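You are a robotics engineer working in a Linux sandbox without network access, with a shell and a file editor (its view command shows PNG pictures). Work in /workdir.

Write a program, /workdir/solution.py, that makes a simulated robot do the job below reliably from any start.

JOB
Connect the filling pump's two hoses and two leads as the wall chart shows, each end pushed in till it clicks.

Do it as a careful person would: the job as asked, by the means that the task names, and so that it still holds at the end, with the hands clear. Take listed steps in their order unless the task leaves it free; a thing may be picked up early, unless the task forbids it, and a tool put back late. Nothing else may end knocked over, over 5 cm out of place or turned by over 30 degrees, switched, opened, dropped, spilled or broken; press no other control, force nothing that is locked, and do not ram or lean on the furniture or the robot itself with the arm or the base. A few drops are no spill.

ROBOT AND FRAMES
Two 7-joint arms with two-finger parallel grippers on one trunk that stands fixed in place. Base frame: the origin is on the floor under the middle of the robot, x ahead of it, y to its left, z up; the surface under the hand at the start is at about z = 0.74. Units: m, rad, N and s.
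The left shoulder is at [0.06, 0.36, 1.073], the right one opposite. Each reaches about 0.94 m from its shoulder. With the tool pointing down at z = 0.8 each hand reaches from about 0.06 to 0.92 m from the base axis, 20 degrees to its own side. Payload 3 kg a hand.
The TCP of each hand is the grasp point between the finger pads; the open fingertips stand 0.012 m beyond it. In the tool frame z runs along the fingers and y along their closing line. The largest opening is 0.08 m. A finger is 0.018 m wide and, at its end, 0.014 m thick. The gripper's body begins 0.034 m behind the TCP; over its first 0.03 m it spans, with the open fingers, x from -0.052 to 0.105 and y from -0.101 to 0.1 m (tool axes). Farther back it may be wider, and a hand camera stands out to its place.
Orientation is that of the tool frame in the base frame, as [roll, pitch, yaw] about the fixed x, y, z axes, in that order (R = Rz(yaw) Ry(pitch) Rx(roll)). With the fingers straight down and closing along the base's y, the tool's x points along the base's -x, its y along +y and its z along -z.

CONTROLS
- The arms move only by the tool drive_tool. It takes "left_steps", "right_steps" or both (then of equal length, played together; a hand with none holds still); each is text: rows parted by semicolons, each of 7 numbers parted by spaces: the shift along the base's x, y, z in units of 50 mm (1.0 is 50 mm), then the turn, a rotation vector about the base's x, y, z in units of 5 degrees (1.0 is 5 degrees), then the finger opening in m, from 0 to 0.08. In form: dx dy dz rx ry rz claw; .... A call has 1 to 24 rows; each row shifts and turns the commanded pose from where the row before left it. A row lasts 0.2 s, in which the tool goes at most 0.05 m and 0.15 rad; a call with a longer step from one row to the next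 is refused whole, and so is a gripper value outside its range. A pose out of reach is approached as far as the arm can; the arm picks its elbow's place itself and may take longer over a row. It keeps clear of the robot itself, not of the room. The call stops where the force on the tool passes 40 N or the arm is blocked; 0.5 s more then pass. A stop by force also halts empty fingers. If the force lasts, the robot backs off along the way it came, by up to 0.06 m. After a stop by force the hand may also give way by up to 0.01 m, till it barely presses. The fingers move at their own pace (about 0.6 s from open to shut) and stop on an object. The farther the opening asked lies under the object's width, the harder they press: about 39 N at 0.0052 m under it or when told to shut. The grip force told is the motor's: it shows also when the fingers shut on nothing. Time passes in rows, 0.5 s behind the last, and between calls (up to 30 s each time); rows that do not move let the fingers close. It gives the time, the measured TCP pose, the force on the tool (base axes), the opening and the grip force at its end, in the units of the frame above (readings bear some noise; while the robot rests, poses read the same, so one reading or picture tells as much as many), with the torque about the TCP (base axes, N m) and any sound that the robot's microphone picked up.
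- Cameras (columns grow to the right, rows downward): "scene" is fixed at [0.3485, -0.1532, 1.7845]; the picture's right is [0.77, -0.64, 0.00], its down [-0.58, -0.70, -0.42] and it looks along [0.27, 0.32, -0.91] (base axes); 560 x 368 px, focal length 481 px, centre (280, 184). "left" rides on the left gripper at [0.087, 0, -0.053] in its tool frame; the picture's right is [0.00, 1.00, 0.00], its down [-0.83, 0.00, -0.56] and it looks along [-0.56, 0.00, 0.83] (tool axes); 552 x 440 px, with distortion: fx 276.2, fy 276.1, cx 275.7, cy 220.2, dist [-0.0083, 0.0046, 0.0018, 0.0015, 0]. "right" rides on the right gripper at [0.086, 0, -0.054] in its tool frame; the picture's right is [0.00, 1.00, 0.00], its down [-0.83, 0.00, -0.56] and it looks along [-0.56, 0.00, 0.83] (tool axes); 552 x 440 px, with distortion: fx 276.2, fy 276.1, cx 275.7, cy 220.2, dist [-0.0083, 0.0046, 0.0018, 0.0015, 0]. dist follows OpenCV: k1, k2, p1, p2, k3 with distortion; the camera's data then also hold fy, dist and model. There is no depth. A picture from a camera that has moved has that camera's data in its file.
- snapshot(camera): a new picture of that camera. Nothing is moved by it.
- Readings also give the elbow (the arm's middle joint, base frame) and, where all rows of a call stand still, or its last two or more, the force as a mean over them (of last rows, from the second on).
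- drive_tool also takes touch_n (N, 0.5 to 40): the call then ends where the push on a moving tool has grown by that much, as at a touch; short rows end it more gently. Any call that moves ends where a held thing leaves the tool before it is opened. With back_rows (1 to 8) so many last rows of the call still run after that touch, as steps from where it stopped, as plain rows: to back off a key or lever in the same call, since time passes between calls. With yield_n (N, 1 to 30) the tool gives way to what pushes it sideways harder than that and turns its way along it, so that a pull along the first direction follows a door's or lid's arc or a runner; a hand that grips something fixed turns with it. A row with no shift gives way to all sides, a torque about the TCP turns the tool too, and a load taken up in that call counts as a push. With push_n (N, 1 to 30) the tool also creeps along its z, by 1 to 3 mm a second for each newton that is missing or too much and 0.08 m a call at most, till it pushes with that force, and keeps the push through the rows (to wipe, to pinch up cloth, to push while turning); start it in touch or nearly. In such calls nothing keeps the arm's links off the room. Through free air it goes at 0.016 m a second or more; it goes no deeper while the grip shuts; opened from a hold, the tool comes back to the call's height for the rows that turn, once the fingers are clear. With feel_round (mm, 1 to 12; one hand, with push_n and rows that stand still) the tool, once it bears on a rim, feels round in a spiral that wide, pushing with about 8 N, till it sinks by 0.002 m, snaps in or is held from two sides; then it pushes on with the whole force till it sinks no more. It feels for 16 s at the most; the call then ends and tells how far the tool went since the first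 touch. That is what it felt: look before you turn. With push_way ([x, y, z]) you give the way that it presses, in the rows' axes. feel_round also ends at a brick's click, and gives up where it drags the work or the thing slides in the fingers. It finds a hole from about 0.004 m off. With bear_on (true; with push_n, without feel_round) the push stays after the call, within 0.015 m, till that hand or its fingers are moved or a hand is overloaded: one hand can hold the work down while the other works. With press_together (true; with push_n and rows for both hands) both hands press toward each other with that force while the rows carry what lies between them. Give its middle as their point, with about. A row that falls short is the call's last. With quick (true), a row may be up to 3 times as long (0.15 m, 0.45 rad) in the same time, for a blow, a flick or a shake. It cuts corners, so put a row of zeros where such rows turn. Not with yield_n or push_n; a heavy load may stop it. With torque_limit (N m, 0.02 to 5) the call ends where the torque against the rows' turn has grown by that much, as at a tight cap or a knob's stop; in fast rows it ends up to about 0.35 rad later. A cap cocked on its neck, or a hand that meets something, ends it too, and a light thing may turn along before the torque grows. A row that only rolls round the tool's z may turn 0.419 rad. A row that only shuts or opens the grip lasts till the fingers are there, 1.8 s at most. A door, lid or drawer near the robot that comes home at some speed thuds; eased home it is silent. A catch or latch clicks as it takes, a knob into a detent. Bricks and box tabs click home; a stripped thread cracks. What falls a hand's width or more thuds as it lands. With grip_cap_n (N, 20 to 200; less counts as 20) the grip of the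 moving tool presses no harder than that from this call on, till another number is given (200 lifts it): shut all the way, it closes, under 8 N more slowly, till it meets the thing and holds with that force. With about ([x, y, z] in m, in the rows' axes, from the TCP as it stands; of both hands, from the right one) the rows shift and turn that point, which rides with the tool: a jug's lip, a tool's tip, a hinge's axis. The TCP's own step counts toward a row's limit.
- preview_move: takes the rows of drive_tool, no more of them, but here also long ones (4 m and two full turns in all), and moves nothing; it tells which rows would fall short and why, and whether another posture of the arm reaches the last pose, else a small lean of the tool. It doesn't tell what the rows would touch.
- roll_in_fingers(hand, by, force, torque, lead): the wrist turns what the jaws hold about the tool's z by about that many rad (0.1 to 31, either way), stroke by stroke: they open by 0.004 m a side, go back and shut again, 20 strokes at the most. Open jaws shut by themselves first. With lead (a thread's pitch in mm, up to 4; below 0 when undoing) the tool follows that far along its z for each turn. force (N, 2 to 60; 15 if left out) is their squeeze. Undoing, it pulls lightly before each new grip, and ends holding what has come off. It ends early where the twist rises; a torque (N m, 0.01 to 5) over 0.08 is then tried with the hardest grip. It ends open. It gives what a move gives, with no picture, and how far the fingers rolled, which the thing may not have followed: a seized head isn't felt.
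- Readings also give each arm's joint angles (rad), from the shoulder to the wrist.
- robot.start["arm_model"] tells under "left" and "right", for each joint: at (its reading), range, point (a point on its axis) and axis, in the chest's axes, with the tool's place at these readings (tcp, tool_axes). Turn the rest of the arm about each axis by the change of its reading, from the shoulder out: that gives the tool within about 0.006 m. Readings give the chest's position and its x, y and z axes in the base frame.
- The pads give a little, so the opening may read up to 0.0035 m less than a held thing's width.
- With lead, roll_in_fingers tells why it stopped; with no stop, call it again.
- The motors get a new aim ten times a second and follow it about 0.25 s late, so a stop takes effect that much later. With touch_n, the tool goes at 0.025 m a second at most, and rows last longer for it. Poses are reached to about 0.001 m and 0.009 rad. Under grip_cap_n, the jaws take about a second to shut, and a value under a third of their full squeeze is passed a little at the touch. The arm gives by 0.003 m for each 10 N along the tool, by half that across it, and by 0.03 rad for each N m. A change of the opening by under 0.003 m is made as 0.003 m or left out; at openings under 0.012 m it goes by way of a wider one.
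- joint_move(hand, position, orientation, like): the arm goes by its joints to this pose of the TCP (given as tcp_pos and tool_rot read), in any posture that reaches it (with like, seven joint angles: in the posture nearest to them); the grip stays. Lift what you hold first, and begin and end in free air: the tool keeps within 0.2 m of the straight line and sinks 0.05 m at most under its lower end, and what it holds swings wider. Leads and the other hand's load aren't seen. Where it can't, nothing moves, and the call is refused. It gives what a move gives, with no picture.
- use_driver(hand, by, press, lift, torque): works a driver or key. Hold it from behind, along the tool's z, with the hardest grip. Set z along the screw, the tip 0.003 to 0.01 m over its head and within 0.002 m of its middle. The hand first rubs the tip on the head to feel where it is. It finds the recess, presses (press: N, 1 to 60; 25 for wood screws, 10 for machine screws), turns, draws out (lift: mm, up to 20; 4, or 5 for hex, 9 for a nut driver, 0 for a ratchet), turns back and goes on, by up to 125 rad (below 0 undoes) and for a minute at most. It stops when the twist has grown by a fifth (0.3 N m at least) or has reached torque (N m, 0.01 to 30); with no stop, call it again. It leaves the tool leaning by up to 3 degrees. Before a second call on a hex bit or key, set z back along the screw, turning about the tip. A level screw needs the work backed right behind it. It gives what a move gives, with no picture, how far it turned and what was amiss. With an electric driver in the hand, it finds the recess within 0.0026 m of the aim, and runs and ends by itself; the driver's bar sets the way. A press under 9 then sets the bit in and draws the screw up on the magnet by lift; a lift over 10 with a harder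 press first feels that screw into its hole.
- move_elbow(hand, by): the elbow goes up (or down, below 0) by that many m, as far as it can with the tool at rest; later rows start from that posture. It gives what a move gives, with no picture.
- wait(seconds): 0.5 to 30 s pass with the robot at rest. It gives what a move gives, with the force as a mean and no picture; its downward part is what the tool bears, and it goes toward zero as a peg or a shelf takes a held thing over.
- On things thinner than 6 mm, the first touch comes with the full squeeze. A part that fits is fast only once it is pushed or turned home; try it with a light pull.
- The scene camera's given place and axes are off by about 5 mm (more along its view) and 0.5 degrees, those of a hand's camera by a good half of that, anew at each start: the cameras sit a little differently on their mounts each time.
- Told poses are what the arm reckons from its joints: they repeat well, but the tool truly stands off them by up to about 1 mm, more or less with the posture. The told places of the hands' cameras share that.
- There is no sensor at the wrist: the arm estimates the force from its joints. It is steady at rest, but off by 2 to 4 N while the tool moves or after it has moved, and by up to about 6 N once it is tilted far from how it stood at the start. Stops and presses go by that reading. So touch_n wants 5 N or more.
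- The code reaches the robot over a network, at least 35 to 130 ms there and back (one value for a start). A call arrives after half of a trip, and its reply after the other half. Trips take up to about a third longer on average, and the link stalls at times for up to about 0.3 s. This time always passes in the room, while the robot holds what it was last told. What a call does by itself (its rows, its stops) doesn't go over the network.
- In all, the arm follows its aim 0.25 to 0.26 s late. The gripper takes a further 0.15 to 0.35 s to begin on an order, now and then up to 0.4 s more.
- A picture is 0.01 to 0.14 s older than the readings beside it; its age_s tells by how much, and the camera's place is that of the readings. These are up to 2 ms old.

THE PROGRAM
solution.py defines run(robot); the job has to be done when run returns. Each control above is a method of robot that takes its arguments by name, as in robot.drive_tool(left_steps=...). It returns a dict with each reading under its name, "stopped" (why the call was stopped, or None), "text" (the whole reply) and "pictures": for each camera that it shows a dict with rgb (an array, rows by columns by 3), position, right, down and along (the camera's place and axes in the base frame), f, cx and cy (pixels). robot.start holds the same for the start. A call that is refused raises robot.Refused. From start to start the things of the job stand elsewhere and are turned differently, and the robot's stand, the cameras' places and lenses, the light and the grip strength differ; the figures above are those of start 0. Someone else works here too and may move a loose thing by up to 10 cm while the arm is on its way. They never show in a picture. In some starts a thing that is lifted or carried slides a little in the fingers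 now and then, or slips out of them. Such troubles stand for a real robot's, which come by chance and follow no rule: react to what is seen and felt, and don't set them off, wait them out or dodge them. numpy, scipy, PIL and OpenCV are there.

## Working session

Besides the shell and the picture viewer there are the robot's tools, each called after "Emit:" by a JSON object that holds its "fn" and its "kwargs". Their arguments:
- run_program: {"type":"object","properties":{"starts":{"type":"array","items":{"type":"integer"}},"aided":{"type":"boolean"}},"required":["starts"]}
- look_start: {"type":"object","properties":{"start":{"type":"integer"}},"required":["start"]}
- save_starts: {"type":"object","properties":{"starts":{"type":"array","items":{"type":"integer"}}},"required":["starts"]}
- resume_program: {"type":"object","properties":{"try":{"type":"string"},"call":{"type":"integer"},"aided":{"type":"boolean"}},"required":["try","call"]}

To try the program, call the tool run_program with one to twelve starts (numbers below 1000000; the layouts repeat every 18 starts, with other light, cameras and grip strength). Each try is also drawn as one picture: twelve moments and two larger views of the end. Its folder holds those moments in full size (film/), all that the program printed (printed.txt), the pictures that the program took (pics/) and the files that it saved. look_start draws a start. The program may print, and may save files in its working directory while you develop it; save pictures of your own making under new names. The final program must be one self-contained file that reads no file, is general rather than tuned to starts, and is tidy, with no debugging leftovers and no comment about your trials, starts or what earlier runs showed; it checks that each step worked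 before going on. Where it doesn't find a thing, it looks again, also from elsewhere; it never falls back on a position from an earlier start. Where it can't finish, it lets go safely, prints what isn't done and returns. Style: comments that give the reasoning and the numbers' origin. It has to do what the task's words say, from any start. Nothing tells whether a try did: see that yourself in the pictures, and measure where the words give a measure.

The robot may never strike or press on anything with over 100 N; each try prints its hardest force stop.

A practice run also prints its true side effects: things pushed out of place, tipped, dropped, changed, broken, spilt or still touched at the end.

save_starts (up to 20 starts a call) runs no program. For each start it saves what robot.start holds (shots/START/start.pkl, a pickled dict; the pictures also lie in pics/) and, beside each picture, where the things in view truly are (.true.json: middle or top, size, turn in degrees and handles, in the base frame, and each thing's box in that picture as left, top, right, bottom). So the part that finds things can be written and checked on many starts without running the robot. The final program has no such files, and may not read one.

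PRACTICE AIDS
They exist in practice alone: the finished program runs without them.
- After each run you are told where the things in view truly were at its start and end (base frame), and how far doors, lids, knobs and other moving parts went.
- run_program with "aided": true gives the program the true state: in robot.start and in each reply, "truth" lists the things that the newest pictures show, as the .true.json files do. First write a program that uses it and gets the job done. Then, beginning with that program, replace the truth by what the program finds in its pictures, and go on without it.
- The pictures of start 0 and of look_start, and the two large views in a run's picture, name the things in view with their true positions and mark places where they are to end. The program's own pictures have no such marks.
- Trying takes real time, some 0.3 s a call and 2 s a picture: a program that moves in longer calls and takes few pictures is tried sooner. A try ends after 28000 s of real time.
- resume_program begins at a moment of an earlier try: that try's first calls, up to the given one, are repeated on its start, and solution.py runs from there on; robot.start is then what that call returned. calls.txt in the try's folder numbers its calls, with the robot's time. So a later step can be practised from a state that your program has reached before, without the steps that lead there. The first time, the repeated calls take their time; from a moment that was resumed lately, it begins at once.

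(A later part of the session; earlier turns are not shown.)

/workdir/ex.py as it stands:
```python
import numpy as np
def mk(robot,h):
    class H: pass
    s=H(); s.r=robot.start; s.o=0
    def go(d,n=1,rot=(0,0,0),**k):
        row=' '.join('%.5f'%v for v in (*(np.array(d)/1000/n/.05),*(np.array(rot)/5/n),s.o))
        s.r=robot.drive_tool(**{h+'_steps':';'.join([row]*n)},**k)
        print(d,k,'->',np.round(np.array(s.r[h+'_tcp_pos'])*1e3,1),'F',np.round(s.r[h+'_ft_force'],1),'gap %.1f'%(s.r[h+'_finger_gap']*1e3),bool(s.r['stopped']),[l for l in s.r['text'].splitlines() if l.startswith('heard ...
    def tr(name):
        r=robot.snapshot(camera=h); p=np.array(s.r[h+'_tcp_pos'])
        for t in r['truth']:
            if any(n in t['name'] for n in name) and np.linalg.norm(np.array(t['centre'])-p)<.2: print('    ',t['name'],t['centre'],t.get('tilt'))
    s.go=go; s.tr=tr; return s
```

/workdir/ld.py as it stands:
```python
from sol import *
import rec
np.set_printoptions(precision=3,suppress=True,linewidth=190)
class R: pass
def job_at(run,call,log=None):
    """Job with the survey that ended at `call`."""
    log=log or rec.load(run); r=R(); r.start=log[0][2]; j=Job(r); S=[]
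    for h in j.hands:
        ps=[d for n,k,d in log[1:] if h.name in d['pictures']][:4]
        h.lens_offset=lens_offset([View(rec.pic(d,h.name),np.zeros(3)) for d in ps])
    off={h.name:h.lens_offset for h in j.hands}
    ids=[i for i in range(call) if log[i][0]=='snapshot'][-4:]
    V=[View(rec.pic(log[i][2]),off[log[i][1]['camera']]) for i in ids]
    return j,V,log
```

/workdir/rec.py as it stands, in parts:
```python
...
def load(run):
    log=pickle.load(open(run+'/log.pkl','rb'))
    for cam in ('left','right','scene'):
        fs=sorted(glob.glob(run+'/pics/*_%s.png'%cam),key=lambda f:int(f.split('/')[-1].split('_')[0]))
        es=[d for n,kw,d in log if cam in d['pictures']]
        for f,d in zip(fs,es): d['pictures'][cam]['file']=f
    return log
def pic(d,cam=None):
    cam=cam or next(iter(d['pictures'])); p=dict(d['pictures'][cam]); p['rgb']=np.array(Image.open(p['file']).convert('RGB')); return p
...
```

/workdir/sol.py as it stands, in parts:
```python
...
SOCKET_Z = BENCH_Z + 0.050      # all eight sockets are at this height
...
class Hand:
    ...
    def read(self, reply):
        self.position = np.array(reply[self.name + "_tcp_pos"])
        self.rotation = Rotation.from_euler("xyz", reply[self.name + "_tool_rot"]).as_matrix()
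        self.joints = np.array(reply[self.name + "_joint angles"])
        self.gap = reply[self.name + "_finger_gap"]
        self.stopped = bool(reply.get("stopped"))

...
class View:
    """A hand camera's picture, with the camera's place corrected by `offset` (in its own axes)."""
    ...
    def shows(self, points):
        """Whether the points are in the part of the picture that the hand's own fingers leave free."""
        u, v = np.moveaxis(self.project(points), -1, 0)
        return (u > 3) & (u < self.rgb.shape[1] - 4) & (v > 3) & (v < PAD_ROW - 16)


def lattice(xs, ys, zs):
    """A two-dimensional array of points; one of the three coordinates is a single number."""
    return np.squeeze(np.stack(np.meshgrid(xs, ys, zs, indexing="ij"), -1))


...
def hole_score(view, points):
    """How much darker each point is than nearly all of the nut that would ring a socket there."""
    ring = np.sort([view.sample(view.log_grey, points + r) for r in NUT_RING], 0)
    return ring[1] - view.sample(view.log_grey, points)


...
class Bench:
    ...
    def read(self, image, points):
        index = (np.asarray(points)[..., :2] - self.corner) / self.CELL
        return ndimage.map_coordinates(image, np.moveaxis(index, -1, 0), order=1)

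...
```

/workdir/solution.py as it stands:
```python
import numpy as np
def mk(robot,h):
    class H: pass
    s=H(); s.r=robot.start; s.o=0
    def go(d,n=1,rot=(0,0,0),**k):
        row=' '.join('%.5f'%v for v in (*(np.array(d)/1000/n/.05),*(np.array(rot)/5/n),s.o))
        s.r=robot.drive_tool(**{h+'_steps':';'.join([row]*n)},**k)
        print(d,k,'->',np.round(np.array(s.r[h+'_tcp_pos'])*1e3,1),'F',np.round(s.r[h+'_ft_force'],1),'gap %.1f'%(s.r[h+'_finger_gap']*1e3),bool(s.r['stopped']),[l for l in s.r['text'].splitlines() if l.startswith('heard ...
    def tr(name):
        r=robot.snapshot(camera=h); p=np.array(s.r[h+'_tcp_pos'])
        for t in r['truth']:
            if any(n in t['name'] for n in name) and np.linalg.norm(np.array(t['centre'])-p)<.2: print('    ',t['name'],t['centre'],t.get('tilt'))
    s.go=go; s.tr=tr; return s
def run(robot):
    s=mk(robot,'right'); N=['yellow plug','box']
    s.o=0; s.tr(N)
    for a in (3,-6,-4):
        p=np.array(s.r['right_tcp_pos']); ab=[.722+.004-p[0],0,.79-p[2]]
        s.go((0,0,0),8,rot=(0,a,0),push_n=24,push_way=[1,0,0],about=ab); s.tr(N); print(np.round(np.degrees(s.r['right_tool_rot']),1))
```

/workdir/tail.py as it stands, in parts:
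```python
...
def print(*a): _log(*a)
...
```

Emit:
{"fn": "resume_program", "kwargs": {"try": "015_start55", "call": 216, "aided": true}}

```text
start 55: the program ran to its end; ended at 327 s after 7 calls; force stops 1, the hardest at 40 N; side effects: switch lead b is still touched; picture: runs/019_start55/film.png
truly, at the start (base frame, m): blue hose middle [0.457, 0.138, 0.744]; blue coupling middle [0.448, 0.421, 0.748], turned -161.0 degrees; blue coupling middle [0.468, -0.145, 0.748], turned -119.0 degrees; red hose middle [0.576, 0.187, 0.744]; red coupling middle [0.631, 0.465, 0.748], turned -150.0 degrees; red coupling middle [0.521, -0.091, 0.748], turned -36.0 degrees; black lead middle [0.61, 0.149, 0.744]; black plug middle [0.631, 0.336, 0.746], turned 67.0 degrees; black plug middle [0.594, -0.04, 0.746], turned 170.0 degrees; yellow lead middle [0.617, 0.056, 0.744]; yellow plug middle [0.62, 0.247, 0.746], turned -15.0 degrees; yellow plug middle [0.605, -0.134, 0.746], turned 166.0 degrees; yellow switch box middle [0.745, -0.097, 0.787], turned -105.0 degrees; nozzle stand middle [0.731, -0.23, 0.853], turned -90.0 degrees
truly, at the end (base frame, m): blue hose middle [0.457, 0.138, 0.744]; blue coupling middle [0.448, 0.421, 0.748], turned -156.0 degrees; blue coupling middle [0.468, -0.145, 0.748], turned -119.0 degrees; red hose middle [0.576, 0.187, 0.744]; red coupling middle [0.631, 0.465, 0.748], turned -153.0 degrees; red coupling middle [0.521, -0.09, 0.748], turned -64.0 degrees; black lead middle [0.619, 0.133, 0.743]; black plug middle [0.629, 0.321, 0.746], turned 63.0 degrees; black plug middle [0.592, -0.052, 0.746], turned 121.0 degrees; yellow lead middle [0.568, -0.004, 0.757]; yellow plug middle [0.503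, 0.163, 0.746], turned -179.0 degrees; yellow plug middle [0.714, -0.094, 0.79], turned 107.0 degrees; yellow switch box middle [0.777, -0.094, 0.787], turned -90.0 degrees; nozzle stand middle [0.777, -0.23, 0.853], turned -90.0 degrees; filling pump middle [0.777, 0.105, 0.817], turned -90.0 degrees; power unit middle [0.777, 0.31, 0.785], turned -90.0 degrees
truly, parts that move: light switch rocker turns from -7 (shut) to 7 (open) degrees: 7 at the start, 7 to 7 on the way, 7 at the end
     yellow plug [0.706, -0.094, 0.793] 82
     yellow switch box [0.777, -0.094, 0.787] 0
(0, 0, 0) {'push_n': 24, 'push_way': [1, 0, 0], 'about': [np.float64(0.036599999999999966), 0, np.float64(-0.011099999999999999)]} -> [690.  -93.5 802.5] F [-23.1  -2.7   3.7] gap 12.2 False []
     yellow plug [0.706, -0.094, 0.793] 80
     yellow switch box [0.777, -0.094, 0.787] 0
[-179.7   26.9 -179.6]
(0, 0, 0) {'push_n': 24, 'push_way': [1, 0, 0], 'about': [np.float64(0.03600000000000003), 0, np.float64(-0.012499999999999956)]} -> [690.6 -93.4 798.9] F [-20.8  -1.4   1.8] gap 12.2 False []
     yellow plug [0.707, -0.094, 0.792] 85
     yellow switch box [0.777, -0.094, 0.787] 0
[-179.7   32.5 -179.7]
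(0, 0, 0) {'push_n': 24, 'push_way': [1, 0, 0], 'about': [np.float64(0.03539999999999999), 0, np.float64(-0.008900000000000019)]} -> [696.6 -93.3 796.5] F [-24.1  -3.    1.3] gap 12.2 False ['heard: snap']
     yellow plug [0.714, -0.094, 0.79] 90
     yellow switch box [0.777, -0.094, 0.787] 0
[-179.9   36.6 -179.9]
```

```bash
cd /workdir; cat ex.py - > solution.py <<'E'
def run(robot):
    s=mk(robot,'left'); N=['blue coupling']
    s.o=0; s.tr(N)
    for a in (-4,-4,8,2,2,2):
        p=np.array(s.r['left_tcp_pos']); ab=[round(.772+.004-p[0],4),0,round(.79-p[2],4)]
        s.go((0,0,0),8,rot=(0,a,0),push_n=24,push_way=[1,0,0],about=[float(v) for v in ab]); s.tr(N); print(np.round(np.degrees(s.r['left_tool_rot']),1))
E
```

```text
(no output)
```

Emit:
{"fn": "resume_program", "kwargs": {"try": "015_start60", "call": 634, "aided": true}}

```text
start 60: the program ran to its end; ended at 997 s after 13 calls; force stops 0; side effects: pump body is still touched; suction hose b is still touched; picture: runs/020_start60/film.png
truly, at the start (base frame, m): blue hose middle [0.569, 0.209, 0.745]; blue coupling middle [0.507, 0.485, 0.748], turned -150.0 degrees; blue coupling middle [0.634, -0.067, 0.748], turned -121.0 degrees; red hose middle [0.598, 0.263, 0.747]; red coupling middle [0.552, 0.541, 0.748], turned 7.0 degrees; red coupling middle [0.695, 0.0, 0.752], turned -153.0 degrees; black lead middle [0.586, 0.271, 0.743]; black plug middle [0.637, 0.454, 0.746], turned -138.0 degrees; black plug middle [0.534, 0.089, 0.746], turned -66.0 degrees; yellow lead middle [0.681, 0.087, 0.743]; yellow plug middle [0.687, 0.279, 0.746], turned 33.0 degrees; yellow plug middle [0.676, -0.105, 0.746], turned 29.0 degrees
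truly, at the end (base frame, m): blue hose middle [0.635, 0.39, 0.765]; blue coupling middle [0.764, 0.237, 0.793], turned 175.0 degrees; red hose middle [0.632, 0.027, 0.769]; red coupling middle [0.765, 0.179, 0.793], turned 91.0 degrees; red coupling middle [0.758, -0.126, 0.789], turned 89.0 degrees; black lead middle [0.666, 0.353, 0.767]; black plug middle [0.762, 0.295, 0.793], turned 91.0 degrees; yellow lead middle [0.666, 0.072, 0.771]; yellow plug middle [0.764, 0.121, 0.793], turned 90.0 degrees; yellow plug middle [0.764, 0.003, 0.79], turned 90.0 degrees; filling pump middle [0.828, 0.208, 0.818], turned -90.0 degrees; power unit middle [0.827, 0.395, 0.785], turned -90.0 degrees; yellow switch box middle [0.827, 0.003, 0.787], turned -90.0 degrees; white supply can middle [0.827, 0.535, 0.838], turned -90.0 degrees; tester spray middle [0.426, -0.602, 0.779], turned -90.0 degrees; white tester jar middle [0.546, -0.632, 0.766], turned -90.0 degrees
     blue coupling [0.758, 0.237, 0.788] 95
(0, 0, 0) {'push_n': 24, 'push_way': [1, 0, 0], 'about': [0.0344, 0.0, -0.0048]} -> [741.7 237.2 793.8] F [-23.    1.    4.9] gap 15.6 False []
     blue coupling [0.758, 0.237, 0.788] 97
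[179.9  32.7 179.9]
(0, 0, 0) {'push_n': 24, 'push_way': [1, 0, 0], 'about': [0.0343, 0.0, -0.0038]} -> [741.5 237.1 793.3] F [-28.1  -0.5   8.3] gap 15.6 False []
     blue coupling [0.758, 0.237, 0.788] 97
[-179.9   37.3 -179.9]
(0, 0, 0) {'push_n': 24, 'push_way': [1, 0, 0], 'about': [0.0345, 0.0, -0.0033]} -> [748.5 237.  797.1] F [-9.   1.5  2.5] gap 15.6 False ['heard: snap']
     blue coupling [0.765, 0.237, 0.79] 91
[ 179.9   29.9 -179.9]
(0, 0, 0) {'push_n': 24, 'push_way': [1, 0, 0], 'about': [0.0275, 0.0, -0.0071]} -> [749.  236.9 797.4] F [-22.3   2.    1.7] gap 15.6 False []
     blue coupling [0.765, 0.237, 0.79] 90
[ 179.8   29.5 -179.9]
(0, 0, 0) {'push_n': 24, 'push_way': [1, 0, 0], 'about': [0.027, 0.0, -0.0074]} -> [748.8 236.7 798.5] F [-24.3   0.3  -1. ] gap 15.6 False []
     blue coupling [0.765, 0.237, 0.791] 90
[179.7  28.7 179.9]
(0, 0, 0) {'push_n': 24, 'push_way': [1, 0, 0], 'about': [0.0272, 0.0, -0.0085]} -> [748.7 236.5 801.1] F [-22.4  -2.6   1.5] gap 15.6 False []
     blue coupling [0.764, 0.237, 0.793] 88
[179.7  27.2 179.9]
```

```bash
cd /workdir; cat ex.py - > solution.py <<'E'
def run(robot):
    s=mk(robot,'left'); N=['blue coupling','can']
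    s.o=0; s.tr(N)
    s.go((0,0,2),4); s.tr(N)
    for a in range(5):
        s.go((-2*(a+1),0,0),4*(a+1))
    s.tr(N)
    s.go((0,0,-2),4); s.tr(N)
    for a in range(6):
        s.go((-1.5,0,0),4)
    s.tr(N)
E
```

```text
(no output)
```

Emit:
{"fn": "resume_program", "kwargs": {"try": "015_start60", "call": 715, "aided": true}}

```text
start 60: the program ran to its end; ended at 1133 s after 18 calls; force stops 0; side effects: suction hose a is still touched; picture: runs/021_start60/film.png
truly, at the start (base frame, m): blue hose middle [0.569, 0.209, 0.745]; blue coupling middle [0.507, 0.485, 0.748], turned -150.0 degrees; blue coupling middle [0.634, -0.067, 0.748], turned -121.0 degrees; red hose middle [0.598, 0.263, 0.747]; red coupling middle [0.552, 0.541, 0.748], turned 7.0 degrees; red coupling middle [0.695, 0.0, 0.752], turned -153.0 degrees; black lead middle [0.586, 0.271, 0.743]; black plug middle [0.637, 0.454, 0.746], turned -138.0 degrees; black plug middle [0.534, 0.089, 0.746], turned -66.0 degrees; yellow lead middle [0.681, 0.087, 0.743]; yellow plug middle [0.687, 0.279, 0.746], turned 33.0 degrees; yellow plug middle [0.676, -0.105, 0.746], turned 29.0 degrees
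truly, at the end (base frame, m): blue hose middle [0.617, 0.385, 0.764]; blue coupling middle [0.728, 0.534, 0.79], turned -21.0 degrees; blue coupling middle [0.765, 0.237, 0.79], turned 73.0 degrees; red hose middle [0.631, 0.026, 0.768]; red coupling middle [0.765, 0.179, 0.79], turned 90.0 degrees; red coupling middle [0.758, -0.126, 0.789], turned 89.0 degrees; black lead middle [0.657, 0.35, 0.766]; black plug middle [0.744, 0.395, 0.79], turned -1.0 degrees; black plug middle [0.762, 0.295, 0.79], turned 89.0 degrees; yellow lead middle [0.665, 0.072, 0.77]; yellow plug middle [0.764, 0.121, 0.79], turned 90.0 degrees; yellow plug middle [0.764, 0.003, 0.79], turned 90.0 degrees; white supply can middle [0.793, 0.534, 0.838], turned -90.0 degrees; power unit middle [0.81, 0.395, 0.785], turned -90.0 degrees; tester spray middle [0.426, -0.602, 0.779], turned -90.0 degrees; filling pump middle [0.827, 0.208, 0.817], turned -90.0 degrees
     blue coupling [0.765, 0.535, 0.79] 90
     white supply can [0.827, 0.535, 0.838] 0
(0, 0, 2) {} -> [744.5 534.4 799.4] F [-0.8  2.3 -3.9] gap 15.6 False []
     blue coupling [0.765, 0.535, 0.79] 90
     white supply can [0.827, 0.535, 0.838] 0
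(-2, 0, 0) {} -> [744.1 534.2 799.5] F [ 1.7  1.7 -5.6] gap 15.6 False []
(-4, 0, 0) {} -> [739.6 533.9 800.1] F [ 4.9 -0.1 -3.3] gap 15.6 False []
(-6, 0, 0) {} -> [734.3 533.8 800.4] F [ 5.2  1.2 -1.9] gap 15.6 False []
(-8, 0, 0) {} -> [726.2 533.7 800.3] F [ 7.4  0.8 -4.8] gap 15.6 False []
(-10, 0, 0) {} -> [716.2 534.2 800.8] F [ 5.5 -0.2 -1.1] gap 15.6 False []
     blue coupling [0.736, 0.534, 0.791] 88
     white supply can [0.8, 0.534, 0.838] 0
(0, 0, -2) {} -> [716.1 534.2 800.6] F [ 3.4 -0.5  2.4] gap 15.6 False []
     blue coupling [0.736, 0.534, 0.791] 88
     white supply can [0.8, 0.534, 0.838] 0
(-1.5, 0, 0) {} -> [715.5 534.3 800.5] F [5.  0.8 1.9] gap 15.6 False []
(-1.5, 0, 0) {} -> [713.8 534.2 800.4] F [ 5.1 -0.1  2.9] gap 15.6 False []
(-1.5, 0, 0) {} -> [711.6 533.9 800.3] F [5.3 0.1 2. ] gap 15.6 False []
(-1.5, 0, 0) {} -> [709.7 533.8 800.2] F [3.3 0.1 0.1] gap 15.6 False []
(-1.5, 0, 0) {} -> [708.8 534.1 800.4] F [ 5.7 -0.4  0.7] gap 15.6 False []
(-1.5, 0, 0) {} -> [707.6 534.  800.3] F [ 7.  -0.4  1.2] gap 15.6 False []
     blue coupling [0.728, 0.534, 0.79] 89
     white supply can [0.793, 0.534, 0.838] 0
```

```bash
cd /workdir; python3 - <<'E'
import glob,re,collections
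D=collections.defaultdict(dict)
for f in sorted(glob.glob('runs/*/dev.txt')):
    s=int(f.split('start')[1].split('/')[0]); L=re.findall(r'push ([A-Za-z12 ]+) (0\.\d+) -> (0\.\d+)',open(f).read().split('survey')[0])
    if len(L)<5: continue
    face=max(float(l[2]) for l in L); d={}
    for n,a,b in L: d.setdefault(n,round((face-float(a))*1e3))
    D[s%18]=d
for k in sorted(D): print(k,D[k])
E
ls shots | tr '\n' ' '; python3 - <<'E'
import json,glob,collections
for s in range(18):
    T={}
    for f in glob.glob(f'/workdir/shots/{s}/pics/*.true.json')+glob.glob(f'/workdir/shots/{s+18}/pics/*.true.json'):
        t=json.load(open(f)); t=t if isinstance(t,list) else t.get('things',t)
        for x in t:
            if any(w in x['name'] for w in('can','unit','pump','box','nozzle')): T[x['name'].split()[-1]]=x['centre'][0]
    print(s,T)
E
```

```text
0 {'nozzle': 46, 'start box': 34, '12 V unit': 30, 'can': 22, 'pump': 0}
1 {'nozzle': 46, 'start box': 29, 'can': 25, '12 V unit': 1, 'pump': 0}
2 {'start box': 55, 'can': 26, '12 V unit': 22, 'nozzle': 22, 'pump': 1}
4 {'can': 37, '12 V unit': 31, 'pump': 24, 'nozzle': 13, 'start box': -1}
5 {'12 V unit': 40, 'nozzle': 34, 'start box': 27, 'can': 18, 'pump': 2}
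6 {'can': 79, '12 V unit': 48, 'nozzle': 39, 'pump': 29, 'start box': 25}
7 {'start box': 54, 'nozzle': 53, 'can': 50, 'pump': 42, '12 V unit': 0}
0 1 10 11 12 13 14 15 16 17 2 3 4 5 6 7 8 9 0 {'stand': 0.73, 'box': 0.742, 'pump': 0.776}
1 {'can': 0.751, 'unit': 0.776, 'box': 0.745, 'pump': 0.776}
2 {'stand': 0.756, 'box': 0.721, 'pump': 0.776}
3 {'stand': 0.799, 'box': 0.826, 'pump': 0.806}
4 {'can': 0.739, 'box': 0.776, 'stand': 0.762, 'unit': 0.745}
5 {'stand': 0.742, 'box': 0.751, 'unit': 0.738, 'pump': 0.776}
6 {'stand': 0.788, 'box': 0.801, 'can': 0.747, 'unit': 0.778}
7 {'can': 0.776}
8 {'box': 0.738, 'stand': 0.774, 'pump': 0.776, 'can': 0.764}
9 {'box': 0.739, 'stand': 0.76, 'unit': 0.713, 'can': 0.749}
10 {}
11 {'can': 0.772, 'unit': 0.776, 'pump': 0.776}
12 {}
13 {'box': 0.755, 'stand': 0.757, 'pump': 0.776}
14 {'stand': 0.777, 'box': 0.776, 'pump': 0.776, 'can': 0.745}
15 {}
16 {'can': 0.768, 'stand': 0.706, 'unit': 0.749}
17 {'box': 0.717, 'unit': 0.728, 'can': 0.742, 'stand': 0.759}
```

```bash
cd /workdir; cat ex.py - > solution.py <<'E'
def run(robot):
    s=mk(robot,'left'); N=['blue coupling','can']
    s.o=0
    s.go((0,0,5),5); s.tr(N)
    for a in range(3):
        s.go((-8,0,0),8); s.tr(N)
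    s.go((0,0,-5),5)
    s.o=.026; s.go((0,0,0),5); s.tr(N)
    s.o=0; s.go((0,0,0),5)
    for a in range(3):
        s.go((-8,0,0),8); s.tr(N)
    s.o=.026; s.go((0,0,0),5); s.tr(N)
E
```

```text
(no output)
```

Emit:
{"fn": "resume_program", "kwargs": {"try": "015_start60", "call": 715, "aided": true}}

```text
start 60: the program ran to its end; ended at 1131 s after 20 calls; force stops 0; side effects: none; picture: runs/022_start60/film.png
truly, at the start (base frame, m): blue hose middle [0.569, 0.209, 0.745]; blue coupling middle [0.507, 0.485, 0.748], turned -150.0 degrees; blue coupling middle [0.634, -0.067, 0.748], turned -121.0 degrees; red hose middle [0.598, 0.263, 0.747]; red coupling middle [0.552, 0.541, 0.748], turned 7.0 degrees; red coupling middle [0.695, 0.0, 0.752], turned -153.0 degrees; black lead middle [0.586, 0.271, 0.743]; black plug middle [0.637, 0.454, 0.746], turned -138.0 degrees; black plug middle [0.534, 0.089, 0.746], turned -66.0 degrees; yellow lead middle [0.681, 0.087, 0.743]; yellow plug middle [0.687, 0.279, 0.746], turned 33.0 degrees; yellow plug middle [0.676, -0.105, 0.746], turned 29.0 degrees
truly, at the end (base frame, m): blue hose middle [0.613, 0.384, 0.763]; blue coupling middle [0.719, 0.534, 0.789], turned -175.0 degrees; blue coupling middle [0.765, 0.237, 0.79], turned 73.0 degrees; red hose middle [0.631, 0.026, 0.768]; red coupling middle [0.765, 0.179, 0.79], turned 90.0 degrees; red coupling middle [0.758, -0.126, 0.789], turned 89.0 degrees; black lead middle [0.657, 0.35, 0.766]; black plug middle [0.744, 0.395, 0.79], turned -1.0 degrees; black plug middle [0.762, 0.295, 0.79], turned 89.0 degrees; yellow lead middle [0.665, 0.072, 0.77]; yellow plug middle [0.764, 0.121, 0.79], turned 90.0 degrees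; yellow plug middle [0.764, 0.003, 0.79], turned 90.0 degrees; white supply can middle [0.784, 0.534, 0.838], turned -90.0 degrees; power unit middle [0.81, 0.395, 0.785], turned -90.0 degrees; tester spray middle [0.426, -0.602, 0.779], turned -90.0 degrees; teal balm jar middle [0.581, 0.856, 0.757], turned 170.0 degrees
(0, 0, 5) {} -> [744.3 534.1 799.7] F [-1.6  1.9 -7.9] gap 15.6 False []
     blue coupling [0.765, 0.534, 0.79] 89
     white supply can [0.827, 0.535, 0.838] 0
(-8, 0, 0) {} -> [737.7 533.8 801.6] F [ 2.1  1.5 -9.2] gap 15.6 False []
     blue coupling [0.758, 0.534, 0.791] 87
     white supply can [0.82, 0.534, 0.838] 0
(-8, 0, 0) {} -> [729.7 533.9 802. ] F [ 3.   1.2 -7.1] gap 15.6 False []
     blue coupling [0.75, 0.534, 0.791] 86
     white supply can [0.812, 0.534, 0.838] 0
(-8, 0, 0) {} -> [721.8 534.1 802. ] F [ 5.1  0.9 -6.1] gap 15.6 False []
     blue coupling [0.742, 0.534, 0.791] 86
     white supply can [0.805, 0.534, 0.838] 0
(0, 0, -5) {} -> [721.6 534.  801.5] F [3.5 0.8 3.6] gap 15.6 False []
(0, 0, 0) {} -> [721.5 534.1 801.5] F [1.5 1.3 0. ] gap 25.8 False []
     blue coupling [0.742, 0.534, 0.79] 90
     white supply can [0.805, 0.534, 0.838] 0
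(0, 0, 0) {} -> [721.5 534.  801.5] F [1.5 1.  0. ] gap 15.6 False []
(-8, 0, 0) {} -> [715.5 533.7 800.6] F [6.4 0.8 1.6] gap 15.6 False []
     blue coupling [0.736, 0.534, 0.79] 91
     white supply can [0.799, 0.534, 0.838] 0
(-8, 0, 0) {} -> [706.5 533.7 800.1] F [ 6.4 -0.8  1.3] gap 15.6 False []
     blue coupling [0.727, 0.533, 0.789] 92
     white supply can [0.791, 0.534, 0.838] 0
(-8, 0, 0) {} -> [698.8 533.6 799.9] F [7.5 1.1 0.2] gap 15.6 False []
     blue coupling [0.719, 0.534, 0.789] 92
     white supply can [0.784, 0.534, 0.838] 0
(0, 0, 0) {} -> [698.8 533.6 800. ] F [ 1.1  1.2 -1.1] gap 25.5 False []
     blue coupling [0.719, 0.534, 0.789] 92
     white supply can [0.784, 0.534, 0.838] 0
```

```bash
cd /workdir; cat ex.py - > solution.py <<'E'
def run(robot):
    s=mk(robot,'left'); N=['blue coupling','can']
    s.o=0
    s.go((0,0,6),3)
    s.go((-48,0,0),16); s.tr(N)
    s.go((0,0,-11),4); s.tr(N)
    for a in range(3):
        s.go((4,0,0),8); s.tr(N)
    s.go((0,0,5),3)
    s.o=.026; s.go((0,0,0),5); s.tr(N)
E
```

```text
(no output)
```

Emit:
{"fn": "resume_program", "kwargs": {"try": "015_start60", "call": 715, "aided": true}}

```text
start 60: the program ran to its end; ended at 1124 s after 14 calls; force stops 0; side effects: none; picture: runs/023_start60/film.png
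truly, at the start (base frame, m): blue hose middle [0.569, 0.209, 0.745]; blue coupling middle [0.507, 0.485, 0.748], turned -150.0 degrees; blue coupling middle [0.634, -0.067, 0.748], turned -121.0 degrees; red hose middle [0.598, 0.263, 0.747]; red coupling middle [0.552, 0.541, 0.748], turned 7.0 degrees; red coupling middle [0.695, 0.0, 0.752], turned -153.0 degrees; black lead middle [0.586, 0.271, 0.743]; black plug middle [0.637, 0.454, 0.746], turned -138.0 degrees; black plug middle [0.534, 0.089, 0.746], turned -66.0 degrees; yellow lead middle [0.681, 0.087, 0.743]; yellow plug middle [0.687, 0.279, 0.746], turned 33.0 degrees; yellow plug middle [0.676, -0.105, 0.746], turned 29.0 degrees
truly, at the end (base frame, m): blue hose middle [0.616, 0.384, 0.763]; blue coupling middle [0.727, 0.535, 0.789], turned -173.0 degrees; blue coupling middle [0.765, 0.237, 0.79], turned 72.0 degrees; red hose middle [0.631, 0.026, 0.768]; red coupling middle [0.765, 0.179, 0.79], turned 90.0 degrees; red coupling middle [0.758, -0.126, 0.789], turned 89.0 degrees; black lead middle [0.657, 0.35, 0.766]; black plug middle [0.744, 0.395, 0.79], turned -1.0 degrees; black plug middle [0.762, 0.295, 0.79], turned 89.0 degrees; yellow lead middle [0.665, 0.072, 0.77]; yellow plug middle [0.764, 0.121, 0.79], turned 90.0 degrees; yellow plug middle [0.764, 0.003, 0.79], turned 90.0 degrees; white supply can middle [0.79, 0.535, 0.838], turned -90.0 degrees; power unit middle [0.81, 0.395, 0.785], turned -90.0 degrees; tester spray middle [0.426, -0.602, 0.779], turned -90.0 degrees; filling pump middle [0.827, 0.208, 0.817], turned -90.0 degrees
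(0, 0, 6) {} -> [744.1 534.  800.7] F [-1.3  0.6 -8.7] gap 15.6 False []
(-48, 0, 0) {} -> [697.7 534.  802.6] F [ 2.8  0.  -4.8] gap 15.6 False []
     blue coupling [0.718, 0.534, 0.791] 85
     white supply can [0.781, 0.534, 0.838] 0
(0, 0, -11) {} -> [697.2 534.4 798.9] F [-0.5 -1.1  6.5] gap 15.6 False []
     blue coupling [0.718, 0.534, 0.79] 91
     white supply can [0.781, 0.534, 0.838] 0
(4, 0, 0) {} -> [700.  534.5 797.3] F [-6.2 -1.6  6.4] gap 15.6 False []
     blue coupling [0.72, 0.534, 0.789] 93
     white supply can [0.783, 0.534, 0.838] 0
(4, 0, 0) {} -> [703.7 534.6 797. ] F [-5.6  0.5  6. ] gap 15.6 False []
     blue coupling [0.724, 0.535, 0.789] 94
     white supply can [0.787, 0.535, 0.838] 0
(4, 0, 0) {} -> [706.9 534.7 796.8] F [-5.8  0.1  7.9] gap 15.6 False []
     blue coupling [0.728, 0.535, 0.789] 94
     white supply can [0.79, 0.535, 0.838] 0
(0, 0, 5) {} -> [707.  534.6 797.2] F [-2.4  2.5  0.4] gap 15.6 False []
(0, 0, 0) {} -> [707.  534.6 797.3] F [1.4 0.6 1.5] gap 25.5 False []
     blue coupling [0.727, 0.535, 0.789] 92
     white supply can [0.79, 0.535, 0.838] 0
```

```bash
cd /workdir; cat > t25.py <<'E'
from ld import *
import glob,re
def scored(views):
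    xs, ys = np.arange(0.52, 0.92, 0.0015), np.arange(-0.45, 0.75, 0.0015)
    grid = lattice(xs, ys, SOCKET_Z); total, seen = np.zeros((2,) + grid.shape[:2])
    for view in views:
        near = np.abs(ys - view.origin[1]) < 0.2
        score = hole_score(view, grid[:, near]); score = 0.3 * score + 0.7 * ndimage.maximum_filter(score, (5, 3))
        shown = view.shows(grid[:, near]); total[:, near] += shown * score.clip(0, 0.8); seen[:, near] += shown
    score = ndimage.gaussian_filter(total / np.maximum(seen, 2), 0.8)
    peaks = np.argwhere((score == ndimage.maximum_filter(score, 15)) & (score > 0.2))
    return [(grid[i,j],score[i,j]) for i,j in sorted(peaks,key=lambda p:-p[1])]
for run in sorted(glob.glob('runs/01[345]*')):
    log=rec.load(run); txt=open(run+'/dev.txt').read().splitlines()
    clicks=[int(l.split()[0]) for l in txt if 'clicked into' in l]
    ids=[i for i,(n,k,d) in enumerate(log) if n=='snapshot' and k['camera']=='left' and log[i-1][0]=='drive_tool' and 'left_steps' in log[i-1][1] and 'right_steps' in log[i-1][1] and abs(log[i-1][2]['left_tcp_pos'][1]-.56)<.004 and abs(log[i-1][2]['left_tcp_pos'][2]-.96)<.003]
    j,_,_=job_at(run,60,log); off={h.name:h.lens_offset for h in j.hands}; seen=set()
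    for i in ids[::-1]:
        n=sum(c<i for c in clicks)
        if n<2 or n in seen or len(seen)>1: continue
        seen.add(n); S=[q for q in range(i,i+14) if log[q][0]=='snapshot'][:8]
        V=[View(rec.pic(log[q][2]),off[log[q][1]['camera']]) for q in S]
        print(run[5:],i,'taken',n,' '.join('%d,%d:%.2f'%(p[0]*1e3,p[1]*1e3,s) for p,s in scored(V)))
E
python3 t25.py
```

```text
014_start54 1100 taken 5 846,748:0.25 830,745:0.20 837,733:0.21 825,694:0.23 557,535:0.23 593,535:0.21 623,535:0.25 644,535:0.26 665,535:0.28 689,535:0.25 750,535:0.29 770,514:0.26 686,510:0.23 702,510:0.23 560,508:0.30 605,484:0.23 632,484:0.24 699,484:0.26 573,483:0.23 675,483:0.26 722,444:0.79 686,192:0.25 674,190:0.25 831,190:0.21 870,175:0.25 830,169:0.25 827,145:0.26 723,133:0.79 830,120:0.24 866,105:0.32 828,103:0.27 869,87:0.27 828,67:0.22 828,36:0.20 761,-94:0.27 764,-199:0.22 722,-220:0.79 764,-220:0.38 566,-274:0.37 591,-274:0.36 614,-274:0.34 693,-275:0.27 714,-275:0.35 552,-301:0.24 569,-301:0.25 614,-301:0.30 627,-301:0.31 644,-301:0.28 663,-301:0.26 684,-301:0.32 719,-301:0.30 741,-301:0.28 756,-301:0.27
014_start54 477 taken 4 827,693:0.21 629,534:0.25 755,534:0.33 701,508:0.22 728,508:0.20 747,508:0.25 699,484:0.26 567,483:0.24 603,483:0.24 642,483:0.23 674,483:0.26 722,442:0.80 686,309:0.21 830,190:0.21 671,189:0.28 870,175:0.26 830,169:0.23 825,145:0.31 722,133:0.79 828,120:0.23 864,105:0.34 827,103:0.25 867,87:0.30 722,75:0.78 827,67:0.21 827,36:0.21 761,-94:0.24 764,-199:0.23 722,-220:0.79 764,-220:0.38 764,-239:0.21 563,-274:0.34 587,-275:0.33 629,-275:0.31 651,-275:0.22 689,-275:0.32 714,-275:0.34 566,-301:0.31 585,-301:0.31 611,-301:0.31 629,-301:0.29 642,-301:0.26 680,-301:0.30 717,-301:0.31 756,-301:0.33 549,-389:0.25
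014_start60 728 taken 4 569,612:0.32 584,612:0.32 623,612:0.34 638,612:0.33 657,612:0.33 687,612:0.32 710,612:0.29 729,612:0.32 752,612:0.28 794,612:0.30 645,588:0.35 761,588:0.37 555,586:0.35 576,586:0.35 594,586:0.35 621,586:0.35 698,586:0.25 738,586:0.31 714,540:0.23 738,528:0.26 900,318:0.21 900,285:0.25 897,250:0.21 900,207:0.22 771,178:0.78 897,130:0.23 771,120:0.54 771,3:0.58 827,-5:0.21 819,-112:0.29 771,-127:0.78 819,-131:0.33 591,-169:0.25 621,-169:0.23 665,-169:0.21 743,-169:0.24 590,-196:0.35 605,-196:0.34 626,-197:0.28 653,-197:0.29 722,-197:0.29 792,-197:0.31 744,-224:0.23 570,-272:0.32 555,-313:0.36
014_start60 542 taken 2 636,613:0.20 672,613:0.23 699,613:0.20 735,613:0.29 758,613:0.20 794,613:0.34 761,588:0.37 555,586:0.34 593,586:0.35 609,586:0.35 699,586:0.24 735,586:0.34 771,534:0.79 869,468:0.26 803,463:0.22 587,414:0.20 821,397:0.23 903,318:0.20 737,294:0.22 900,283:0.23 905,262:0.22 900,250:0.21 771,235:0.79 899,217:0.28 773,178:0.79 897,130:0.28 771,120:0.56 771,3:0.57 816,-4:0.23 819,-110:0.29 770,-127:0.79 819,-131:0.31 590,-170:0.25 665,-170:0.21 725,-170:0.22 743,-170:0.23 572,-196:0.23 600,-196:0.30 725,-223:0.23 576,-272:0.25 555,-313:0.36
014_start61 461 taken 5 549,535:0.28 573,535:0.31 615,535:0.29 635,535:0.28 672,535:0.31 809,513:0.25 563,510:0.22 579,510:0.26 608,510:0.21 750,486:0.22 566,484:0.23 594,484:0.24 630,484:0.23 773,439:0.79 855,360:0.22 879,354:0.24 900,109:0.26 771,67:0.78 735,-11:0.22 819,-211:0.21 771,-230:0.78 819,-230:0.35 572,-274:0.34 585,-274:0.35 627,-274:0.27 653,-274:0.23 666,-274:0.25 743,-274:0.27 590,-299:0.37 603,-299:0.36 641,-299:0.32 653,-299:0.32 668,-299:0.31 692,-299:0.30 578,-374:0.30 645,-430:0.20
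015_start60 650 taken 7 648,613:0.23 666,613:0.20 719,613:0.21 752,613:0.22 795,613:0.32 561,586:0.31 581,586:0.32 597,586:0.32 620,586:0.33 642,586:0.27 657,586:0.26 672,586:0.23 732,586:0.29 758,586:0.38 714,541:0.29 714,528:0.22 738,528:0.24 806,462:0.28 819,415:0.21 896,292:0.22 770,235:0.79 896,130:0.26 827,-7:0.22 819,-110:0.27 819,-131:0.34 593,-170:0.23 743,-170:0.23 567,-196:0.28 585,-196:0.26 600,-196:0.30 720,-196:0.20 750,-196:0.22 734,-223:0.22 761,-223:0.20 576,-272:0.21 579,-296:0.22 555,-313:0.35 554,-353:0.23
```

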